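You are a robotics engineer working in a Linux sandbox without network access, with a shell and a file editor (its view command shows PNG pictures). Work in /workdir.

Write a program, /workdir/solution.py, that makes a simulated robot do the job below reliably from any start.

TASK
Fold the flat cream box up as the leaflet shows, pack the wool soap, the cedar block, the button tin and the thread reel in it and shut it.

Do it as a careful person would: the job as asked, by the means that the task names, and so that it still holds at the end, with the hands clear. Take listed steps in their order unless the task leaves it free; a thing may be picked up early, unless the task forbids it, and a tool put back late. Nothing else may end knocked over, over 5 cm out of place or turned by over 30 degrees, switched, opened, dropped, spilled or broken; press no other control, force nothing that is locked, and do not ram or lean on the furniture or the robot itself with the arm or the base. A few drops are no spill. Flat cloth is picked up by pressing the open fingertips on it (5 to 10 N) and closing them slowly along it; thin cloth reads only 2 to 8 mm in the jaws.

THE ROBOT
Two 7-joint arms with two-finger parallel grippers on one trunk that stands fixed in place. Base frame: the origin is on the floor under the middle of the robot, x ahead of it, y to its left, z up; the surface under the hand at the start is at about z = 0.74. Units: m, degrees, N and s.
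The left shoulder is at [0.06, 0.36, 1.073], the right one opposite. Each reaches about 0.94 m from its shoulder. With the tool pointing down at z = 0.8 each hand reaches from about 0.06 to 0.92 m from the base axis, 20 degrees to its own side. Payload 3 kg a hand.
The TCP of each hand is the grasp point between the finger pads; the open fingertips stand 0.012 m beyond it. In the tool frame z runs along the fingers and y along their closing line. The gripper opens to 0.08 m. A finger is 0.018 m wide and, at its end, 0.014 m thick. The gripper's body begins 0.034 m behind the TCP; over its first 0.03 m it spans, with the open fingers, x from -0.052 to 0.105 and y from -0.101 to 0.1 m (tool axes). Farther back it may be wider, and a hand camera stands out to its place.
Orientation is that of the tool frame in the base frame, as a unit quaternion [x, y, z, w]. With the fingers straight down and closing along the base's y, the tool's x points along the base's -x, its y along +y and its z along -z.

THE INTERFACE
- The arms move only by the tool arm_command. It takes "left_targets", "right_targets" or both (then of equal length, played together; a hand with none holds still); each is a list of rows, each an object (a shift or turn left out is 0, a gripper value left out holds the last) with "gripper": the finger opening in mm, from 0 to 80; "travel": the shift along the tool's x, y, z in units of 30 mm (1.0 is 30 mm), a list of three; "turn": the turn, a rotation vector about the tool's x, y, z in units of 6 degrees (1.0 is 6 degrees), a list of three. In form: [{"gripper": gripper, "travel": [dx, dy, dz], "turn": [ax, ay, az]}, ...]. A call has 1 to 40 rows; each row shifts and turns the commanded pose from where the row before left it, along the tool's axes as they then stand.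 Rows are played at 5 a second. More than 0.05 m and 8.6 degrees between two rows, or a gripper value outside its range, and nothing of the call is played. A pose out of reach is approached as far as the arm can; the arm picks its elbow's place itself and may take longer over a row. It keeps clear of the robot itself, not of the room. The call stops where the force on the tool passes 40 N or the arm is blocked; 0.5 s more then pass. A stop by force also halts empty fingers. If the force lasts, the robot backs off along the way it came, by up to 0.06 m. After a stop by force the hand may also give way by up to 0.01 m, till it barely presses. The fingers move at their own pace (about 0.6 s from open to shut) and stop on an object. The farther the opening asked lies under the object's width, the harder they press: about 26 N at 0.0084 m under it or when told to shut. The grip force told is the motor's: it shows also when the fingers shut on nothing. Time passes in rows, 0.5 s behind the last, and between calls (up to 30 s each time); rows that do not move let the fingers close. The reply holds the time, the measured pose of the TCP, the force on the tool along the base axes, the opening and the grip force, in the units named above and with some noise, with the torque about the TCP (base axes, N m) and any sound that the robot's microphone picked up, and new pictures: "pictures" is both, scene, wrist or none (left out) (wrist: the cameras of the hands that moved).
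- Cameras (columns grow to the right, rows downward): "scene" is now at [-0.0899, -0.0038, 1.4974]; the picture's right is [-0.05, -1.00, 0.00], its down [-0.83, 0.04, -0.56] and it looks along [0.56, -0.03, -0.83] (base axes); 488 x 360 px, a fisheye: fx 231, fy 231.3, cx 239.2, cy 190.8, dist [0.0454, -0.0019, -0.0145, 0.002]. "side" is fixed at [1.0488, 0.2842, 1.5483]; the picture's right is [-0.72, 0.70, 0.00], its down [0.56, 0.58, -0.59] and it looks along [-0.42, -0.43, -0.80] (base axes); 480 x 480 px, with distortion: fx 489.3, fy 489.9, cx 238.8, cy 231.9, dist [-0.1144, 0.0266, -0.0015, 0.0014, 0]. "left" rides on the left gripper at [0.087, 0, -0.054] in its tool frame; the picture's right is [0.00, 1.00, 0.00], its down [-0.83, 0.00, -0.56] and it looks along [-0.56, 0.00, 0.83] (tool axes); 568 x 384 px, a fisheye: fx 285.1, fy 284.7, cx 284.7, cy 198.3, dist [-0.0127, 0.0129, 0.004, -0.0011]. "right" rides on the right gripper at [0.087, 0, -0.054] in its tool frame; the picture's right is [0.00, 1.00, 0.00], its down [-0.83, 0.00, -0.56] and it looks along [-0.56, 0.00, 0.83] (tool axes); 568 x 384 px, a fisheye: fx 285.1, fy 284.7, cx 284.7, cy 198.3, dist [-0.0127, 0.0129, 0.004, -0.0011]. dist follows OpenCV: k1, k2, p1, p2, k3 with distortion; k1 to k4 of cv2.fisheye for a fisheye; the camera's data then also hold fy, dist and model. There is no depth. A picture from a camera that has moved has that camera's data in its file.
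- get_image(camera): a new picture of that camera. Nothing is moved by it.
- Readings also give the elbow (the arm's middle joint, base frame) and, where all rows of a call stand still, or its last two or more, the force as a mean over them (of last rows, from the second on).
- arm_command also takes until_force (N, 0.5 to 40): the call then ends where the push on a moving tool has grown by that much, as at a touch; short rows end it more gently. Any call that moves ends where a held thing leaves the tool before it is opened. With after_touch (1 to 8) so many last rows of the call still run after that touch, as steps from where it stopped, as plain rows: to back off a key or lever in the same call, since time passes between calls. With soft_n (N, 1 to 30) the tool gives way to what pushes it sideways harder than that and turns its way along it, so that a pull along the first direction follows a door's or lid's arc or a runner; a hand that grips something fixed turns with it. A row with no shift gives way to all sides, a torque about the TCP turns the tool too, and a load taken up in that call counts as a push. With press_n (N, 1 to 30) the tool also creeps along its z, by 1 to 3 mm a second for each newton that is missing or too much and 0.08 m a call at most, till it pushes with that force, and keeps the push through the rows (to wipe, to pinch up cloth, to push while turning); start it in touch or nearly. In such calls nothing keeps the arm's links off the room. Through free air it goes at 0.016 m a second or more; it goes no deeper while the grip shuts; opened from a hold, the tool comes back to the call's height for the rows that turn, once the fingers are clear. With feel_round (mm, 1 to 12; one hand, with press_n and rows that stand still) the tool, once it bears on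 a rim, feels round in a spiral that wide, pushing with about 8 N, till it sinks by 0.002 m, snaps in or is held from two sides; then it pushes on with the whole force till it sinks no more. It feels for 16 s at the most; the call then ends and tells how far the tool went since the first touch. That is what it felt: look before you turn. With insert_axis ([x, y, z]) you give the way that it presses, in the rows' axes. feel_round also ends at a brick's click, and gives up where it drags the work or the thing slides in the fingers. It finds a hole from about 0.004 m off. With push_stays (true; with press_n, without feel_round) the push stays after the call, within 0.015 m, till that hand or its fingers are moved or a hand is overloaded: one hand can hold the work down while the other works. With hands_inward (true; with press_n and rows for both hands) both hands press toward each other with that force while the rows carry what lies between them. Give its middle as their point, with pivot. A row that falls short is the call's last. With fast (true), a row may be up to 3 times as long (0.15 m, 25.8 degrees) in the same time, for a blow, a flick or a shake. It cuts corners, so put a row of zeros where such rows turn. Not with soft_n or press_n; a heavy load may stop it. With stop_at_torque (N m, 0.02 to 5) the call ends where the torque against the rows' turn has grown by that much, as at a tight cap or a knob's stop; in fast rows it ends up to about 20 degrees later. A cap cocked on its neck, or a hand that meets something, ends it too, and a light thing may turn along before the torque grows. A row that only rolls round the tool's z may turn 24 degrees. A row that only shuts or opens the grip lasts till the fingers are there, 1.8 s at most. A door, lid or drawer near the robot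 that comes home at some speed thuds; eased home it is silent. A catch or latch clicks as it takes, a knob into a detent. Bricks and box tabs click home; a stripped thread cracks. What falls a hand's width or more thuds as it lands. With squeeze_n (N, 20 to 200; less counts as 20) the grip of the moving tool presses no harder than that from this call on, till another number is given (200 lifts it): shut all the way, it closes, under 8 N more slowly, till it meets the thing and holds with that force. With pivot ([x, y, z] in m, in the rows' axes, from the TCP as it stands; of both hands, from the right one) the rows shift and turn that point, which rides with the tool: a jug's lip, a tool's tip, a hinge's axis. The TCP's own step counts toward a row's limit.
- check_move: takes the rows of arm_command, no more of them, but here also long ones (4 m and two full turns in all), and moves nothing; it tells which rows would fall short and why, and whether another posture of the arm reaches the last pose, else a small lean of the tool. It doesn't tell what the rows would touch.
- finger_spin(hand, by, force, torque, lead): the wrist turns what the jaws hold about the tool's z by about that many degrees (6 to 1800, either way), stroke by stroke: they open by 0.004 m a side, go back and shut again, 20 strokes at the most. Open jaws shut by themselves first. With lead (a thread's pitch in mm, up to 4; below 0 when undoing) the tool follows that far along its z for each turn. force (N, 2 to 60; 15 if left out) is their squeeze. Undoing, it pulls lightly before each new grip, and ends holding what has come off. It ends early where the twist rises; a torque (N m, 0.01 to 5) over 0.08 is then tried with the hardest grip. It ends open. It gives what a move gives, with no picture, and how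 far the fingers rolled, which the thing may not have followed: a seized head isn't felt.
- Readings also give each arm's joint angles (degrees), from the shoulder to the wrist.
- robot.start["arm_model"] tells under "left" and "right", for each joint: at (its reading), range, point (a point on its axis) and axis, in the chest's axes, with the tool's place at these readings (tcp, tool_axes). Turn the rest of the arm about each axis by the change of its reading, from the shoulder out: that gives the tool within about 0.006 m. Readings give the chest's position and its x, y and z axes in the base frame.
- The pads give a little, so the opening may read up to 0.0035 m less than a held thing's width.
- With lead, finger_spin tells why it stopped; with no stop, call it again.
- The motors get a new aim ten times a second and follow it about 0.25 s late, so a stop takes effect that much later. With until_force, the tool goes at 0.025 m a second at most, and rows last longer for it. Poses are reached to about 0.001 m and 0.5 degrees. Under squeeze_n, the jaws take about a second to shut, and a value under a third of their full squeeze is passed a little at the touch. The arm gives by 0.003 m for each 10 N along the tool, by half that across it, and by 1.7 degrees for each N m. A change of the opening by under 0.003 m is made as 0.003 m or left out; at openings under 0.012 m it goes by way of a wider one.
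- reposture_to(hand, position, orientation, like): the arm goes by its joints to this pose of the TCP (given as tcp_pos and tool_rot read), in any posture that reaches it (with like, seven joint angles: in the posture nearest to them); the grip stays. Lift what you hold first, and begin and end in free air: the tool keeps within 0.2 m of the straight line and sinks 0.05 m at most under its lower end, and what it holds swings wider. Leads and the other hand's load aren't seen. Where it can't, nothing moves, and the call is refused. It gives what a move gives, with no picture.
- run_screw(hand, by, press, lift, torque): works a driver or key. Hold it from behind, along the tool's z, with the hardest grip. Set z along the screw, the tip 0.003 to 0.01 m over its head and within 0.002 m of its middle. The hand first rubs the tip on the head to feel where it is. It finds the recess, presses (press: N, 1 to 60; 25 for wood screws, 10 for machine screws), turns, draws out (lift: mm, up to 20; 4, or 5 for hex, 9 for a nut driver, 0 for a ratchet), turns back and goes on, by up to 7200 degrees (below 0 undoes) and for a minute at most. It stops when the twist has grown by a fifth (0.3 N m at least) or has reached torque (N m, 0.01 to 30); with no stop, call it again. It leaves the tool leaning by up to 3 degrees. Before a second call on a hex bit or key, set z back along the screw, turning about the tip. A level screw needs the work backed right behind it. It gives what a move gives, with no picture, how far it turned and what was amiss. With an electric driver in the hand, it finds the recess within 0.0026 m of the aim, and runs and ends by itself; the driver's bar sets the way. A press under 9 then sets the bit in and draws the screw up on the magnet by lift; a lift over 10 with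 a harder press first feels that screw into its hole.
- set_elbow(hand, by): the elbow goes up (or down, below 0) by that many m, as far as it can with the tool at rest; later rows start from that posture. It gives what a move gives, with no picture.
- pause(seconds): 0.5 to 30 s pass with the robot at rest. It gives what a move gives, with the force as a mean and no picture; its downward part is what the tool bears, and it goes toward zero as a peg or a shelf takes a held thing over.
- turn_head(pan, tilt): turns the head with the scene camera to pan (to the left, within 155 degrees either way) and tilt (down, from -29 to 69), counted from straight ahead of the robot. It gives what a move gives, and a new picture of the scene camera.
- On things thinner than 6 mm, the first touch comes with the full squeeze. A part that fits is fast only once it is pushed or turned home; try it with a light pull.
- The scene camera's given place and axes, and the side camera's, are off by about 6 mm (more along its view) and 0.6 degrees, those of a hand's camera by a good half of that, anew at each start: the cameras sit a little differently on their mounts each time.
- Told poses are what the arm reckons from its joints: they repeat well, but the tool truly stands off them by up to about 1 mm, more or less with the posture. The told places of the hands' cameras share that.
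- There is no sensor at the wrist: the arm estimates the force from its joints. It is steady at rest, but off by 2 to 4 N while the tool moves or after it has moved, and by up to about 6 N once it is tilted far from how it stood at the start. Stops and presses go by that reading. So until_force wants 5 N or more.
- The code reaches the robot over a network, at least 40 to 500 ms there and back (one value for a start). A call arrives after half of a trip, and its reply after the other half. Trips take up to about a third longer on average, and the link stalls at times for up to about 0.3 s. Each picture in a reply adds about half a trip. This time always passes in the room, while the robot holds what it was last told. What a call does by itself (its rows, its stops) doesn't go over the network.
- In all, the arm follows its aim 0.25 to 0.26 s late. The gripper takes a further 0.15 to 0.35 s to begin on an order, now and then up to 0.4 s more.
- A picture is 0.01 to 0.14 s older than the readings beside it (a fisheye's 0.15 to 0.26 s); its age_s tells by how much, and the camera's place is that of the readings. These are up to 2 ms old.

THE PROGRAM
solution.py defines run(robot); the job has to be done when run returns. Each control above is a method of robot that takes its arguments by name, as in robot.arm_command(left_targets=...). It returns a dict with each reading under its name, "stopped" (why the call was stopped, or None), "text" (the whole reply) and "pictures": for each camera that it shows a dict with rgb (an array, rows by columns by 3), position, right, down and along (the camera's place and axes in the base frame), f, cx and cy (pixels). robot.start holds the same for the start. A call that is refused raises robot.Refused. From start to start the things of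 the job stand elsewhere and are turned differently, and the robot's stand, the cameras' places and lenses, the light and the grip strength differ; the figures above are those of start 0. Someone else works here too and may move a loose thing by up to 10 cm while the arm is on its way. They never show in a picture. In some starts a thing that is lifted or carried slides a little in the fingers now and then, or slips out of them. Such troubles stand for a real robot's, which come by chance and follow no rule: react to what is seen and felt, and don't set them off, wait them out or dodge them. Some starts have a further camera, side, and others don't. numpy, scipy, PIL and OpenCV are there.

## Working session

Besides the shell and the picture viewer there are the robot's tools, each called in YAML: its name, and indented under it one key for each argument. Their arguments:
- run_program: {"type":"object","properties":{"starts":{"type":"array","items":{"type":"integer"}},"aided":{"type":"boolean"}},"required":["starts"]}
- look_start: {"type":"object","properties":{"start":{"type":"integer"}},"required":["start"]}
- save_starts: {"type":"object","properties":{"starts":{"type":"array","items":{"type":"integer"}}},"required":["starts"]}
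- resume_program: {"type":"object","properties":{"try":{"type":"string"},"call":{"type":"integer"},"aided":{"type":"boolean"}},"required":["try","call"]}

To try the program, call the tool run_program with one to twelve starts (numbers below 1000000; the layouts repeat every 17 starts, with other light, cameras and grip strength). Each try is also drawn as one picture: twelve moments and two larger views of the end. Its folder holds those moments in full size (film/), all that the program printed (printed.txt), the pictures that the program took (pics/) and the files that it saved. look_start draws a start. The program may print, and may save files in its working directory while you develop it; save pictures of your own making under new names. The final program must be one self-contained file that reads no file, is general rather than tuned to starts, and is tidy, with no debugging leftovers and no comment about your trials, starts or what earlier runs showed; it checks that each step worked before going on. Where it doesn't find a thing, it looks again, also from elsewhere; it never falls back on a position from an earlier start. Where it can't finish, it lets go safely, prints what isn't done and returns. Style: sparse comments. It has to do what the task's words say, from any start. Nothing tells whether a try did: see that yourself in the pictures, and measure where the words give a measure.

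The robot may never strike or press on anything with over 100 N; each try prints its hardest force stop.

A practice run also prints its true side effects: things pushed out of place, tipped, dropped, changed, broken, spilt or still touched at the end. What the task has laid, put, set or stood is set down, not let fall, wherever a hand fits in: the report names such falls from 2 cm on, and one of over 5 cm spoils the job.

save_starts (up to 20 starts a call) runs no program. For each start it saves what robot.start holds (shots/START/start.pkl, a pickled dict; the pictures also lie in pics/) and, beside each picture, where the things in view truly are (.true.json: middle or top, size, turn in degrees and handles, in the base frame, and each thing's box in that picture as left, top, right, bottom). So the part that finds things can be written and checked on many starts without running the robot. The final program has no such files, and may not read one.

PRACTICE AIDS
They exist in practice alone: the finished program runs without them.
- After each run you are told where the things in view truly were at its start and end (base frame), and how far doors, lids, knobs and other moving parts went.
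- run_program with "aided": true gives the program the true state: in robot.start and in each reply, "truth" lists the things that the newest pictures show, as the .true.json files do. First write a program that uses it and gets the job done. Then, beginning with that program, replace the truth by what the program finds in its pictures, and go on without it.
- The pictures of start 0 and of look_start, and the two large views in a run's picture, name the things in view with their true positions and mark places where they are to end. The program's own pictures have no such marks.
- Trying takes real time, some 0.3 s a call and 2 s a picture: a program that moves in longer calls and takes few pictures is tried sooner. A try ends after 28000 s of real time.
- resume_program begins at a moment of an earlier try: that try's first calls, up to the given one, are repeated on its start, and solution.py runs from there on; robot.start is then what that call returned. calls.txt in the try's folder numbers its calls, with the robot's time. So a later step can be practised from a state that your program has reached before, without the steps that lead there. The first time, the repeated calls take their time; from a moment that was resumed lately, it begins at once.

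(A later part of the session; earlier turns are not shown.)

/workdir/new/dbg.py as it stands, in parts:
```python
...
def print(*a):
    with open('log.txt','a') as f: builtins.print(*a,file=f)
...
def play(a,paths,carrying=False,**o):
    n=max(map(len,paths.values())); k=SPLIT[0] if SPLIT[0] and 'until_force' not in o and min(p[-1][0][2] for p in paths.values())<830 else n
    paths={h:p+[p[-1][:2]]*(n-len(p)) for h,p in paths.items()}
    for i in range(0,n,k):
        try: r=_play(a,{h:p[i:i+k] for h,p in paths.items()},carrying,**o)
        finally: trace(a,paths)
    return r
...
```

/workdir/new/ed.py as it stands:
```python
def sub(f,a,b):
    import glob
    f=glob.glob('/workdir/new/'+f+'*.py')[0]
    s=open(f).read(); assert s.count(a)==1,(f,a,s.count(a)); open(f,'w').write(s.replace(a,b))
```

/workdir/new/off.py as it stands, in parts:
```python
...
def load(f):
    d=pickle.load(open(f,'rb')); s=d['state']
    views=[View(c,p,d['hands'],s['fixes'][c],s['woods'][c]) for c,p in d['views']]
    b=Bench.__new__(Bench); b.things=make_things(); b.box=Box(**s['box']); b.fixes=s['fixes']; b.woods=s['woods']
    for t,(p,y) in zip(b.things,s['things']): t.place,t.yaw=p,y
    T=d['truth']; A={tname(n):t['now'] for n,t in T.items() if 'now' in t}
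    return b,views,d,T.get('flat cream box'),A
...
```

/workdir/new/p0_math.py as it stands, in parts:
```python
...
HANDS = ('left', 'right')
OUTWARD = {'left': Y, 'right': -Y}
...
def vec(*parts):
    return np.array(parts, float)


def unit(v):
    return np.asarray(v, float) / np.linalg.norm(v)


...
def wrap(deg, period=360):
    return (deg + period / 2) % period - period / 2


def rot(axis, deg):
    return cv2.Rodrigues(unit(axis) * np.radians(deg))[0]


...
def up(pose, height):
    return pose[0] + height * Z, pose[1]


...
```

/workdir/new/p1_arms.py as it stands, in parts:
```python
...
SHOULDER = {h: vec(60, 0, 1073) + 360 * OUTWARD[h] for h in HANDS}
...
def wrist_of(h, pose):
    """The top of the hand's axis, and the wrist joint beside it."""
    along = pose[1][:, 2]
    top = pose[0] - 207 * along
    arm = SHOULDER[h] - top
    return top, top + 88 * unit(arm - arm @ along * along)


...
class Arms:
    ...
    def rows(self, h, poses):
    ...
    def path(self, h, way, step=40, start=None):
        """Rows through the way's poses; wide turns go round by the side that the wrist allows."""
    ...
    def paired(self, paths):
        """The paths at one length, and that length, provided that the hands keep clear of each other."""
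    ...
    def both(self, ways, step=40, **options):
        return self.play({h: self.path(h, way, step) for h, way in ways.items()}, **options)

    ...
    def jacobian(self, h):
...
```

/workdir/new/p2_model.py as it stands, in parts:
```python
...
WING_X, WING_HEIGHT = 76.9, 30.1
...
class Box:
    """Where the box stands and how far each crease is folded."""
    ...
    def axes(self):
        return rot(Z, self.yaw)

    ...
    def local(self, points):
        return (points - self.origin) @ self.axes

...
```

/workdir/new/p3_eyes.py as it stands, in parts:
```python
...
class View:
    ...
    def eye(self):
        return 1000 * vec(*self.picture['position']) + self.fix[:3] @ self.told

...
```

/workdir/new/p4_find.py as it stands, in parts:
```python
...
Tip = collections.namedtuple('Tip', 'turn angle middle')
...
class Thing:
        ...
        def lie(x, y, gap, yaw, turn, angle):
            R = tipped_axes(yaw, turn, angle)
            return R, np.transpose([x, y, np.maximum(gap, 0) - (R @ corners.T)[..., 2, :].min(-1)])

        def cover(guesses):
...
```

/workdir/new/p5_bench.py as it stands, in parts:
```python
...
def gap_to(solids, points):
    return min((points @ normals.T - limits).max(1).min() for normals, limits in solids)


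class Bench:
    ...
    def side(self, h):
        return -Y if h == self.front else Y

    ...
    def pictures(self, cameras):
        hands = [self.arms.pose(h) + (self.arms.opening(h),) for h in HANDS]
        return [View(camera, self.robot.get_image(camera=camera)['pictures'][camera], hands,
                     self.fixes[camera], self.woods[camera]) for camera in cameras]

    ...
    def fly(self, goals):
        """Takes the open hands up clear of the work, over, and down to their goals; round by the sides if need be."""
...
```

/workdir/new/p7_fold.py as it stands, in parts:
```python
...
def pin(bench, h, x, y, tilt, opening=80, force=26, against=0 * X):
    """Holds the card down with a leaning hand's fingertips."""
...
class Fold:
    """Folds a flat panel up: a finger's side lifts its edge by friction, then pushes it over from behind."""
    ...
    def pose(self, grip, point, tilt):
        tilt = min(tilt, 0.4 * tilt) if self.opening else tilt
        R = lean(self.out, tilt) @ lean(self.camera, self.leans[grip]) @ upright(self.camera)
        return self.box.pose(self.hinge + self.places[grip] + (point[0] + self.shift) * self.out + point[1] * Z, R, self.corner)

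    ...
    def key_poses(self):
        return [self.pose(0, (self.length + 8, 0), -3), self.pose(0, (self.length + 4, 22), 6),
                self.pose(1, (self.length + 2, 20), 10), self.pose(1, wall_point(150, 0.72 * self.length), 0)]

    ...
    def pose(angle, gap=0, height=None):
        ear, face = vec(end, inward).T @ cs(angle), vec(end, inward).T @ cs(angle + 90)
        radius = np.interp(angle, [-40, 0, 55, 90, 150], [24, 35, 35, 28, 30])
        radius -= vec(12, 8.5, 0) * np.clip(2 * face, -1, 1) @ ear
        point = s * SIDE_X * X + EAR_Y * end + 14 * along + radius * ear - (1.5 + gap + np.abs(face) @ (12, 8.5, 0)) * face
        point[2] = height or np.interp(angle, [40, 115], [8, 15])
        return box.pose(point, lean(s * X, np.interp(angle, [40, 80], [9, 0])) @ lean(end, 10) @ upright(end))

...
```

```bash
cd /workdir/runs; cat $(ls -dt * | head -1)/log.txt
```

```text
[23.7, 43.9, 10.9, 108.1, 30.5, 20.0, -86.5] [-7.2, 17.1, 31.7, 122.4, -13.1, 43.6, -57.4] [0.308, 0.234, 1.244] [0.2239, -0.3368, 1.354]
full 20 right hand would fall short: row 2, 3, 4, 5, 6 (row 2: the arm would meet the other arm; short by 0.006 m and 1.0 degrees; no clear posture reaches the last pose from here; it does with the tool turned by [0.0, -15.0, -4.0] degrees about the base axes)
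  row 0 [ 31.2 237.9 170. ] every row is in reach
  row 1 [ 61.8 226.  154.7] right hand would fall short: row 2 (row 2: the arm would meet the other arm; short by 0.006 m and 1.0 degrees; no clear posture reaches the last pose from here; it does with the tool turned by [0.0, 15.0, 2.0] degrees about the base axes)
  row 2 [ 92.5 214.1 139.5] right hand would fall short: row 2, 3 (row 2: the arm would meet the other arm; short by 0.006 m and 1.0 degrees; no clear posture reaches the last pose from here; it does with the tool turned by [11.0, 11.0, 2.0] degrees about the base axes)
  row 3 [123.1 202.1 124.2] right hand would fall short: row 2, 3, 4 (row 2: the arm would meet the other arm; short by 0.006 m and 1.0 degrees; no clear posture reaches the last pose from here; it does with the tool turned by [0.0, -15.0, -4.0] degrees about the base axes)
full 45 right hand would fall short: row 6 (row 6: the arm would meet the other arm; short by 0.01 m and 0.0 degrees; no clear posture reaches the last pose from here; it does with the tool turned by [0.0, -15.0, -4.0] degrees about the base axes)
  row 0 [ 31.2 244.2 170. ] every row is in reach
  row 1 [ 61.8 238.5 154.7] every row is in reach
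  row 2 [ 92.5 232.8 139.5] every row is in reach
  row 3 [123.1 227.1 124.2] every row is in reach
full 70 right hand would fall short: row 7 (row 7: the arm would meet the other arm; short by 0.007 m and 0.0 degrees; no clear posture reaches the last pose from here; it does with the tool turned by [0.0, -15.0, -4.0] degrees about the base axes)
  row 0 [ 31.2 250.4 170. ] every row is in reach
  row 1 [ 61.8 251.  154.7] every row is in reach
  row 2 [ 92.5 251.6 139.5] every row is in reach
  row 3 [123.1 252.1 124.2] every row is in reach
## probe call 266 t 435.6
```

```bash
cd /workdir/new; cat > o9.py <<'E'
from off import *
s=pickle.load(open('/workdir/runs/115_start58/state_250.pkl','rb')); box=Box(**s['box'])
for h,q in (('left',[23.7, 43.9, 10.9, 108.1, 30.5, 20.0, -86.5]),('right',[-7.2, 17.1, 31.7, 122.4, -13.1, 43.6, -57.4])):
    model, R, t = s['model'][h], np.eye(3), np.zeros(3)
    print(h,model['range'])
    for axis, point, turn in zip(model['axis'], model['point'], vec(*q) - model['at']):
        a=R@axis; p=R@point+t; print(np.round(a,2).tolist(),box.local(1000*p+1073*Z))
        S = rot(a, turn); R, t = S @ R, S @ (t - p) + p
    print('tcp',box.local(1000*(R@model['tcp']+t)+1073*Z))
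E
python3 o9.py; python3 -c "
from PIL import Image
im=Image.open('/workdir/runs/115_start58/film/10_449s.png'); print(im.size); w,h=im.size; im.crop((w*0.15,h*0.1,w*0.85,h*0.7)).resize((1000,640),Image.BICUBIC).save('/tmp/a.png')"
```

```text
left [[-164.0, 164.0], [-99.0, 99.0], [-164.0, 164.0], [6.0, 174.0], [-164.0, 164.0], [-33.0, 179.0], [-209.0, 119.0]]
[0.0, 0.0, -1.0] [ 516.8 -244.4  332.8]
[0.4, 0.92, 0.0] [ 516.8 -244.4  332.8]
[-0.63, 0.28, -0.72] [ 316.8 -154.8  560.6]
[0.52, 0.84, -0.13] [ 269.9 -116.7  504.4]
[-0.35, 0.35, 0.87] [ 73.8  52.1 208.9]
[0.05, 0.93, -0.35] [ 73.8  52.1 208.9]
[-0.01, 0.35, 0.94] [-14.4  94.7 110.9]
tcp [-14.6 130.1  17.4]
right [[-164.0, 164.0], [-99.0, 99.0], [-164.0, 164.0], [6.0, 174.0], [-164.0, 164.0], [-33.0, 179.0], [-209.0, 119.0]]
[0.0, 0.0, 1.0] [522.2 475.6 332.8]
[0.13, 0.99, 0.0] [522.2 475.6 332.8]
[0.29, -0.04, 0.96] [430.1 487.9 634.9]
[-0.39, 0.91, 0.15] [357.9 453.8 614.3]
[0.58, 0.37, -0.72] [ 74.9 296.5 392. ]
[-0.54, 0.84, -0.0] [ 74.9 296.5 392. ]
[0.0, -0.0, -1.0] [  0.4 249.4 285. ]
tcp [  0.3 249.5 185. ]
(640, 400)
```

View /tmp/a.png

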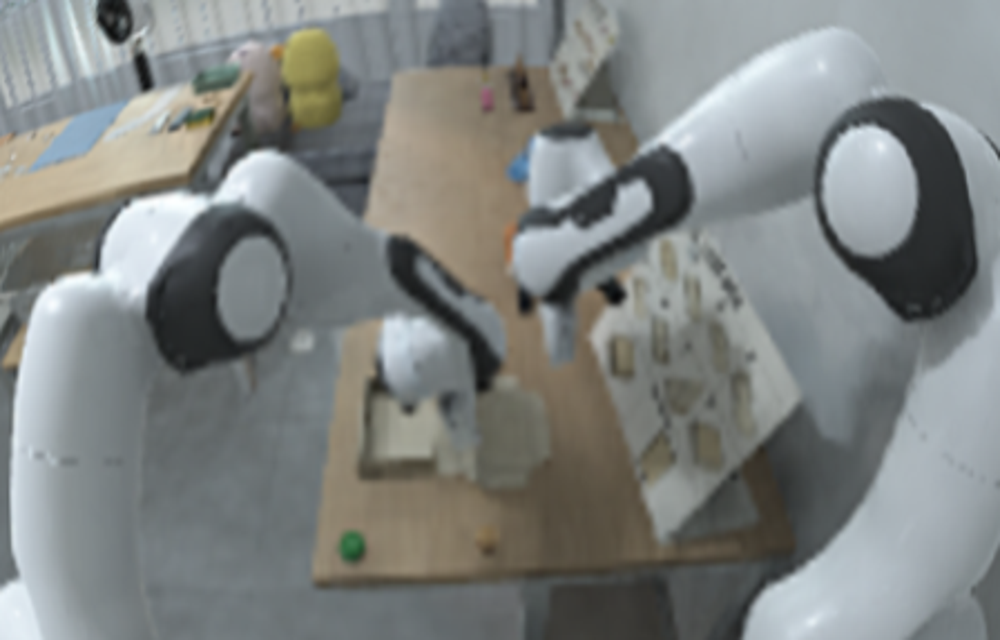

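```bash
cd /workdir/new; awk '$1>=286 && $1<=298' ../runs/115_start66/trace.txt | cut -c1-60; cat > extra.py <<'E'
def swivel(a,h):
    u=unit(wrist_of(h,a.pose(h))[1]-SHOULDER[h]); e=1000*vec(*a.reply[h+'_elbow'])-SHOULDER[h]; s=unit(np.cross(Z,u))
    return np.degrees(np.arctan2(e@s*OUTWARD[h][1],e@np.cross(u,s))),u
def swing(a,h,to):
    s,u=swivel(a,h); J=a.jacobian(h); n=np.linalg.svd(J)[2][-1]; rate=-(J[3:,:3]@n[:3])@u*OUTWARD[h][1]
    a.reply=a.robot.reposture_to(hand=h,position=list(a.reply[h+'_tcp_pos']),orientation=list(a.reply[h+'_tool_rot']),like=list(a.reply[h+'_joint angles']+n*(to-s)/rate))
    a.aim[h]=a.pose(h)
def probe(b):
    a=b.arms; h='right'; home={k:a.aim[k] for k in HANDS}
    for mode in ('top',10,20):
        if mode=='top': a.reply=b.robot.set_elbow(hand='left',by=0.05)
        else: swing(a,'left',mode)
        s0=swivel(a,'left')[0]; print(mode,a.pose('left')[0]-home['left'][0],a.reply['clock'])
        pin(b,'left',-14,126,21,80,28)
        print('swivel %.0f -> %.0f'%(s0,swivel(a,'left')[0]),a.reply['left_elbow'])
        for leans in ((14,20),(18,22)):
            f=Fold(b,h,'right wing',WING_HEIGHT,Y,(187*Y,200*Y),leans); pose=f.pose(0,(f.length+4,0),-3); out=[]
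            above=(pose[0]+b.box.axes@(70*Y)+110*Z,pose[1])
            for p in [up(pose,55)]+f.key_poses():
                for off in range(20,-50,-8):
                    r=b.robot.check_move(right_targets=a.rows(h,a.path(h,[above,(p[0]+b.box.axes@(off*Y),p[1])])))
                    if 'every row' not in r['text']: break
                out.append(-off)
            print(leans,out)
        b.fly(home)
STAGES=[probe]
E
./bld 115_start66 288 probe probe
```

```text
286 517 fly<look L[-0.8 -129.5 172.2] lag[-0.7 0.5 -0.9] F[1
289 521 fly<look L[-0.3 14 172.3] lag[0.3 0.1 -0.6] F[0 1 -1
290 522 fly<look L[0.3 50.3 173.5] lag[0.4 0.3 0.5] F[0 1 -0
293 525 come_down<pin L[-14.9 113.6 116.2] lag[-0.9 0.2 0.4]
294 526 come_down<pin L[-14.6 133.2 60.2] lag[-0.6 -0.2 -0.6
295 529 come_down<pin L[-14.1 133.4 15 ] lag[-0.1 0 1.2] F[-
296 531 pin<action L[-12.6 133.8 5.8] lag[-2.4 -0.1 11.7] F[
297 532 come_down<feel_edge l F[0 -2 21] R[57.6 225.4 144.8]
298 534 ease_off<attempt L[-12.6 133.8 5.8] lag[-2.4 -0.1 11
```

resume_program:
  try: "115_start66"
  call: 292
  aided: true

```text
start 66: the program ran to its end; ended at 638 s after 268 calls; force stops 0; side effects: none; picture: runs/117_start66/film.png
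truly, at the start (base frame, m): flat cream box middle [0.684, 0.075, 0.741], turned 160.0 degrees; wool soap middle [0.853, -0.043, 0.749], turned 25.0 degrees; flat cream box inside top [0.683, 0.074, 0.743], turned 160.0 degrees; cedar block middle [0.878, 0.155, 0.749], turned -126.0 degrees; button tin middle [0.482, 0.121, 0.749], turned -70.0 degrees; thread reel middle [0.478, -0.025, 0.75], turned 47.0 degrees; flat cream box lid flap middle [0.601, -0.154, 0.741], turned to 0.0 degrees (shut 90.0, open 0.0); flat cream box lid middle [0.627, -0.082, 0.741], turned to -0.0 degrees (shut 90.0, open 0.0); box leaflet middle [0.641, -0.35, 0.873], turned 168.0 degrees; flat cream box right lid wing middle [0.54, -0.053, 0.741], turned to 0.0 degrees (shut 90.0, open 0.0); flat cream box left lid wing middle [0.712, -0.115, 0.741], turned to 0.0 degrees (shut 90.0, open 0.0); flat cream box right front ear middle [0.619, 0.192, 0.741], turned to -0.0 degrees (shut 90.0, open 0.0); flat cream box right side middle [0.589, 0.11, 0.741], turned to 0.0 degrees (shut 90.0, open 0.0); flat cream box back wall middle [0.655, -0.006, 0.741], turned to -0.0 degrees (shut 90.0, open 0.0); flat cream box right back ear middle [0.56, 0.029, 0.741], turned to 0.0 degrees (shut 90.0, open 0.0); flat cream box left back ear middle [0.75, -0.039, 0.741], turned to 0.0 degrees (shut 90.0, open 0.0)
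truly, at the end (base frame, m): flat cream box middle [0.59, 0.169, 0.742], turned 179.0 degrees; wool soap middle [0.853, -0.043, 0.749], turned 25.0 degrees; flat cream box inside top [0.59, 0.167, 0.743], turned 179.0 degrees; cedar block middle [0.878, 0.155, 0.749], turned -126.0 degrees; button tin middle [0.444, -0.087, 0.749], turned -70.0 degrees; thread reel middle [0.759, -0.083, 0.75], turned 47.0 degrees; flat cream box left back ear middle [0.649, 0.105, 0.762], turned to 89.4 degrees (shut 90.0, open 0.0); flat cream box right back ear middle [0.53, 0.106, 0.762], turned to 88.4 degrees (shut 90.0, open 0.0); flat cream box lid flap middle [0.587, -0.075, 0.742], turned to 0.0 degrees (shut 90.0, open 0.0); flat cream box wall top middle [0.591, 0.233, 0.781], turned to 80.8 degrees (shut 90.0, open 0.0); flat cream box back wall middle [0.589, 0.083, 0.742], turned to -0.0 degrees (shut 90.0, open 0.0); flat cream box left side middle [0.672, 0.168, 0.761], turned to 88.3 degrees (shut 90.0, open 0.0); flat cream box right side middle [0.508, 0.17, 0.761], turned to 88.3 degrees (shut 90.0, open 0.0); flat cream box inner wall middle [0.591, 0.229, 0.762], turned to 98.0 degrees (shut 90.0, open 0.0); flat cream box lid middle [0.588, 0.002, 0.741], turned to 0.0 degrees (shut 90.0, open 0.0); flat cream box front wall middle [0.591, 0.236, 0.761], turned to 89.3 degrees (shut 90.0, open 0.0)
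truly, parts that move: flat cream box lid flap turns from 90 (shut) to 0 (open) degrees: 0 at the start, 0 to 0.1 on the way, 0 at the end; flat cream box lid turns from 90 (shut) to 0 (open) degrees: -0 at the start, -0 to -0 on the way, 0 at the end; flat cream box right lid wing turns from 90 (shut) to 0 (open) degrees: 0 at the start, 0 to 0.1 on the way, 0.1 at the end; flat cream box left lid wing turns from 90 (shut) to 0 (open) degrees: 0 at the start, 0 to 0.1 on the way, 0.1 at the end; flat cream box right front ear turns from 90 (shut) to 0 (open) degrees: -0 at the start, -34.4 to 159.6 on the way, 89.5 at the end; flat cream box right side turns from 90 (shut) to 0 (open) degrees: 0 at the start, 0 to 147.9 on the way, 88.3 at the end; flat cream box back wall turns from 90 (shut) to 0 (open) degrees: -0 at the start, -0 to -0 on the way, -0 at the end; flat cream box right back ear turns from 90 (shut) to 0 (open) degrees: 0 at the start, -34.3 to 155.2 on the way, 88.4 at the end
```

```bash
cd /workdir/runs; cat $(ls -dt * | head -1)/log.txt
```

```text
   NOTE 290 left hand out of reach, approached as far as the arm can: row 1
top [ 0.  -0.1  0. ] 525.4
swivel 3 -> 10 [0.324, 0.282, 1.249]
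(14, 20) [4, 20, 28, 44, 44]
(18, 22) [12, 36, 44, 44, 44]
10 [ 1.2 -0.3  0.2] 561.5
swivel 12 -> 24 [0.344, 0.335, 1.232]
(14, 20) [36, 44, 44, 44, 44]
(18, 22) [44, 44, 44, 44, 44]
20 [-1.5  0.9  0.1] 601.4
swivel 23 -> 13 [0.329, 0.294, 1.2472]
(14, 20) [4, 28, 28, 44, 44]
(18, 22) [20, 44, 44, 44, 44]
## probe call 556 t 638.2
```

```bash
cd /workdir/new; cp extra.plain extra.py; f(){ sed 's/lag\[[^]]*\]//g'; }; awk '$1>=171 && $1<=176' ../runs/115_start66/trace.txt|f; grep "look 160" ../runs/115_start66/log.txt; echo; awk '$1>=259 && $1<=274' ../runs/115_start72/trace.txt; echo; awk '$1>=61 && $1<=67' ../runs/115_start72/trace.txt|f; grep -n "front=" ../runs/115_start72/log.txt;  echo; awk '$1>=462 && $1<=472 || $1>=58 && $1<=68' ../runs/115_start57/trace.txt
```

```text
171 301 come_down<sweep_ear l F[3 1 17] R[-78.6 87 107.4]  F[0 0 -1] g0 o0.4 e-250
172 303 come_down<sweep_ear l F[2 1 16] R[-115.2 66.3 63.2]  F[1 1 -1] g0 o0.5 e-201
173 306 come_down<sweep_ear l F[3 1 16] R[-115.4 67.4 17.1]  F[0 1 -2] g0 o0.5 e-190
174 307 sweep_ear<action l F[3 1 16] R[-115.2 67.3 16.8]  F[0 1 -2] g0 o0.0 e-190
175 309 ease_off<attempt L[-0.1 -50.5 5.2]  F[0 1 -0] g80 R[-115.7 67 16.4]  F[1 1 -1] g16 o0.5 e-190
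176 310 ease_off<attempt L[-0.1 -51 9.9]  F[0 1 -1] g80 R[-115.9 66.9 19.5]  F[1 2 -1] g16 o0.5 e-193
  look 160 ag=0.86 at [592.3 169.4 740.1] 179.3 err [ 0.3 -0.6] 0.3 Lside=87(87) Lbe=-12(-13) Lfe=-12(-13)

259 398 come_down<pin L[-0.1 64.4 116.1] lag[-0.1 -0.3 -0.2] F[0 1 1] g0 o0.4 e-351
260 399 come_down<pin L[0.4 44.4 61 ] lag[0.4 -0.3 -0.3] F[-1 1 1] g0 o0.3 e-351
261 401 come_down<pin L[0.7 44.7 13.8] lag[0.6 0 -0.5] F[1 0 1] g0 o0.3 e-351
262 403 pin<action L[-0.2 44.4 6.4] lag[1.9 0.1 9.5] F[-5 2 22] g0 o0.5 e-351
263 405 come_down<lift l F[-4 2 22] R[-0.8 -155.9 152.9] lag[-1.1 0 0.9] F[-1 -2 3] g44 o0.5 e-345
264 406 come_down<lift l F[-4 2 22] R[-0.5 -182.5 132.9] lag[-0.8 0.1 1 ] F[0 0 3] g44 o0.5 e-340
265 407 come_down<lift l F[-4 1 22] R[-0.3 -209.5 112.9] lag[-0.3 -0.3 1 ] F[1 0 2] g44 o0.2 e-339
266 408 come_down<lift l F[-2 1 21] R[-0.5 -189.8 57.3] lag[-0.6 -0.5 0.4] F[0 -2 1] g44 o0.3 e-327
267 411 come_down<lift l F[-2 1 21] R[0.6 -189.3 10.6] lag[0.5 0 0.7] F[-2 -1 2] g44 o0.3 e-320
268 412 lift<action l F[-2 1 21] R[0.9 -189.8 1.9] lag[1.1 -0.4 1.3] F[-1 -3 4] g44 o0.3 e-319
269 413 lift<action l F[-2 1 22] R[1 -185.8 2 ] lag[1.4 -2.1 1.1] F[1 -5 3] g44 o0.3 e-317
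270 416 lift<action l F[-2 1 22] R[0 -162.5 51 ] lag[0.3 -0.4 0.4] F[0 -2 -1] g44 o0.5 e-355
271 416 lift<action R[0.5 -165.7 49.5] lag[0 0 0] F[-1 -3 1] g44 o0.0 e-352
272 418 ease_off<attempt L[1.7 44.3 6.8] lag[1.5 0.2 -0.2] F[1 1 3] g18 R[0.4 -165.8 49.6] lag[-0.1 -0.1 0.1] F[-1 -3 2] g60 o0.1 e-352
273 418 ease_off<attempt L[2.1 44.7 9.9] lag[0.5 0.4 -0.9] F[0 1 -1] g18 R[0.2 -165.7 52.9] lag[-0.2 0.1 -0.7] F[-1 -3 1] g60 o0.0 e-352
274 420 fly<look L[1.2 44.7 138 ] lag[-0.5 0.3 -1 ] F[-1 1 1] g18 R[0.5 -165.8 138.3] lag[0.1 0 0.1] F[-1 -3 0] g60 o0.2 e-355

62 69 carry<carry L[-189.3 90.3 49.7]  F[0 -1 2] g64 o0.2 e-355
63 72 carry<carry L[-188.7 89.9 4.4]  F[1 -1 1] g64 o0.2 e-355
64 73 carry<carry L[-188.7 89.8 4.5]  F[1 -1 1] g0 o0.2 e-355
65 75 carry<carry L[-188.7 89.8 4.5]  F[1 -1 1] g50 o0.2 e-355
66 76 carry<carry L[-188.8 89.9 84.2]  F[1 1 1] g50 o0.2 e-355
67 78 carry<carry L[-188.8 89.8 84.4]  F[1 1 1] g80 o0.2 e-355
24:  look 258 ag=0.77 at [613.4  22.6 739.9] 359.0 err [-0.6 -0.4] 0.0 front=5(4) rim=-2(-1) inner=-2(-0)
27:  look 280 ag=0.74 at [613.   22.3 739.9] 358.9 err [ 0.  -0.7] -0.1 front=14(11) rim=-2(-0) inner=-2(0)
30:  look 317 ag=0.67 at [613.5  23.6 739.9] 358.5 err [-0.5  0.6] -0.5 front=89(89) rim=51(80) inner=102(98)

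59 74 carry<carry L[172.3 -1.7 48.9] lag[0.3 -0.4 -0.7] F[0 0 -1] g54 o0.2 e-357
60 76 carry<carry L[171.9 -1.3 4.6] lag[-0.1 0 0 ] F[1 0 2] g54 o0.2 e-357
61 78 carry<carry L[172 -1.3 4.4] lag[0 0 -0.2] F[1 -1 2] g31 o0.2 e-357
62 79 carry<carry L[172 -1.3 14.8] lag[0 0 -0.2] F[-1 -1 -1] g31 o0.2 e-357
63 81 carry<carry L[272 15.8 14.5] lag[-0.3 0.1 -0.5] F[0 -1 1] g30 o0.2 e-357
64 82 carry<carry L[272 15.7 14.5] lag[0 0 0] F[-1 -2 2] g30 o0.0 e-357
65 84 carry<carry L[272 15.8 14.4] lag[0 0.1 -0.1] F[-1 0 2] g40 o0.0 e-357
66 86 carry<carry L[272.1 15.5 94 ] lag[0.1 -0.2 -0.5] F[0 0 0] g40 o0.2 e-357
67 87 carry<carry L[272.1 15.7 94 ] lag[0.1 0 -0.5] F[0 0 0] g80 o0.2 e-357
68 88 fly<look L[272.1 16.2 137.4] lag[0.1 0.5 -0.6] F[-1 0 -0] g80 R[-102.5 351.5 347.6] lag[-0.3 -0.1 -0.3] F[0 1 -0] g80 o0.2 e-357
462 799 carry<carry L[202.7 -40.7 10.5] lag[-0.6 0.1 -0.1] F[1 -1 -2] g54 o0.5 e-355
463 800 carry<carry L[202.7 -40.7 10.6] lag[-0.6 0.1 0 ] F[1 -1 -2] g31 o0.5 e-355
464 801 carry<carry L[202.7 -40.7 19.7] lag[-0.6 0.1 -0.5] F[-1 -1 -1] g31 o0.5 e-355
465 803 carry<carry L[146.1 -70.2 21.1] lag[-1 0 0.2] F[-2 -1 0] g31 o0.4 e-355
466 804 carry<carry L[146.2 -70.6 15.3] lag[0 0 0] F[0 0 1] g31 o0.0 e-355
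467 806 carry<carry L[146.2 -70.6 15.3] lag[0 0 0] F[0 0 1] g40 o0.0 e-355
468 808 carry<carry L[168 -84.9 91.4] lag[0.1 -0.1 0.4] F[-1 -2 -1] g40 o0.1 e-355
469 810 carry<carry L[167.8 -84.7 91.2] lag[0 0.1 0.2] F[-1 -2 -1] g80 o0.1 e-355
470 812 fly<look L[168.6 -84.2 172.7] lag[0.8 0.6 -0.1] F[1 0 -1] g80 R[-24.7 400.9 347.5] lag[0.1 0.7 -0.2] F[0 0 0] g80 o0.2 e-355
471 815 fly<look L[84.7 -72.3 177.3] lag[0.5 -0.4 0 ] F[0 -2 1] g80 R[-12.2 271 265.7] lag[0.2 0.9 0.8] F[0 -1 1] g80 o0.3 e-342
472 817 fly<look L[21.4 -62.7 181.1] lag[0.3 0.1 0.3] F[0 -2 2] g80 R[-2.7 173.6 203.4] lag[0.4 1.1 0.6] F[1 0 0] g80 o0.4 e-326
```

```bash
cd /workdir/new; python3 - <<'E'
from ed import sub
sub('p1',"""        \"\"\"Goes through free air in short legs, and between them raises an elbow that has swung out to the side.\"\"\"
        paths, n = self.paired({h: self.path(h, way, step) for h, way in ways.items()})
        for leg in np.array_split(range(n), (n + 3) // 4):
            self.play({h: [poses[k] for k in leg] for h, poses in paths.items()})
            for h in paths:
                if 1000 * OUTWARD[h] @ self.reply[h + '_elbow'] > 372:
                    self.reply = self.robot.set_elbow(hand=h, by=0.05)
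""","""        \"\"\"Goes through free air in short legs, and between them raises an elbow that has swung out too far.\"\"\"
        paths, n = self.paired({h: self.path(h, way, step) for h, way in ways.items()})
        for leg in np.array_split(range(n), (n + 3) // 4):
            with contextlib.suppress(OutOfReach) if leg[-1] < n - 1 else contextlib.nullcontext():
                self.both({h: [poses[k] for k in leg] for h, poses in paths.items()}, 1.1 * step)
            for h in paths:
                if self.elbow(h) @ OUTWARD[h] > ELBOW_ROOM[h]:
                    self.reply = self.robot.set_elbow(hand=h, by=0.05)
""")
sub('p1',"""    def lag(self, h):""","""    def elbow(self, h):
        return 1000 * vec(*self.reply[h + '_elbow']) - SHOULDER[h]

    def lag(self, h):""")
sub('p1',"""SHOULDER = {h: vec(60, 0, 1073) + 360 * OUTWARD[h] for h in HANDS}
""","""SHOULDER = {h: vec(60, 0, 1073) + 360 * OUTWARD[h] for h in HANDS}
ELBOW_ROOM = {'left': 110, 'right': 12}  # beyond the shoulder; the table stands against a wall on the right
""")
sub('p1',"""    def loaded(self, h, pose, force):""","""    def spread_elbows(self):
        \"\"\"Sets the elbows a little outward, which turns the bulky wrists away from each other.\"\"\"
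        for h, out in OUTWARD.items():
            along, elbow, J = unit(wrist_of(h, self.pose(h))[1] - SHOULDER[h]), self.elbow(h), self.jacobian(h)
            aside, idle = unit(np.cross(Z, along)) * out[1], np.linalg.svd(J)[2][-1]
            shift = np.clip(ELBOW_ROOM[h] - 40 - elbow @ (out - aside), 0, 55) - elbow @ aside
            if abs(shift) > 22:
                rate = np.radians(np.cross(J[3:, :3] @ idle[:3], elbow)) @ aside
                like = self.reply[h + '_joint angles'] + idle * np.clip(shift / rate, -50, 50)
                with contextlib.suppress(self.robot.Refused):
                    self.reply = self.robot.reposture_to(hand=h, position=(self.aim[h][0] / 1000).tolist(), like=like.tolist(),
                                                         orientation=Rotation.from_matrix(self.aim[h][1]).as_quat().tolist())

    def loaded(self, h, pose, force):""")
sub('p5',"""        self.robot.turn_head""","""        self.arms.spread_elbows()
        self.robot.turn_head""")
sub('p5',"""            views, best, box = self.pictures(HANDS), 0, None
""","""            self.arms.spread_elbows()
            views, best, box = self.pictures(HANDS), 0, None
""")
sub('p7',"(20 * bench.side(h))","(40 * bench.side(h))")
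sub('p6',"< 752 for","< 744 for")
sub('p5',"""def gap_to(solids, points):
    return min((points @ normals.T - limits).max(1).min() for normals, limits in solids)


""","")
sub('p3',"""class View:""","""def gap_to(solids, points):
    return min((points @ normals.T - limits).max(1).min() for normals, limits in solids)


class View:""")
sub('p4',"""        (x, y, middle), (gap, yaw, turn, angle) = lie(*best)[1], best[2:]
        tip = Tip(int(turn), angle, middle) if gap > 10 or abs(wrap(angle, 180)) > 12 else None
        return near + (x, y, 0), yaw, tip, cover(vec(best).T)[1][0]
""","""        (R, middle), (gap, yaw, turn, angle) = lie(*best), best[2:]
        propped = gap_to(solids, near + middle + points @ R.T) < 6
        tipped = abs(wrap(angle, 180)) > (12 if propped else 30) or propped and gap > 10
        return near + middle * (1, 1, 0), yaw, Tip(int(turn), angle, middle[2]) if tipped else None, cover(vec(best).T)[1][0]
""")
sub('dbg',"""if 'out of reach' in l or l.startswith('heard')""","""if 'out of reach' in l and k!='set_elbow' or l.startswith('heard')""")
sub('dbg',"""            rep=getattr(s.r,k)(**a); s.n+=1;""","""            try: rep=getattr(s.r,k)(**a)
            except s.Refused as e: print('   REFUSED',s.n,k,str(e)[:150]); raise
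            if k in ('reposture_to','set_elbow'): builtins.print(s.n+1,'%.0f'%rep['clock'],k,a['hand'],rep[a['hand']+'_elbow'],rep[a['hand']+'_joint angles'],file=open('trace.txt','a'))
            s.n+=1;""")
sub('dbg',"""+' e%.0f'%(1000*a.reply['right_elbow'][1])""","""+' l%.0f e%.0f'%(1000*a.reply['left_elbow'][1],1000*a.reply['right_elbow'][1])""")
sub('sm',"""            if float(m[2])<0.6: s+=' ag'+m[2]""","""            if float(m[2])<0.3 and not m[5]: cur+=[m[1]+'?']*(cur[-1:]!=[m[1]+'?']); continue
            if float(m[2])<0.55: s+=' ag'+m[2]""")
E
./bld; echo ok
```

```text
okTraceback (most recent call last):
  File "<stdin>", line 72, in <module>
  File "/workdir/new/ed.py", line 3, in sub
    f=glob.glob('/workdir/new/'+f+'*.py')[0]
      ~~~~~~~~~~~~~~~~~~~~~~~~~~~~~~~~~~~^^^
IndexError: list index out of range
```

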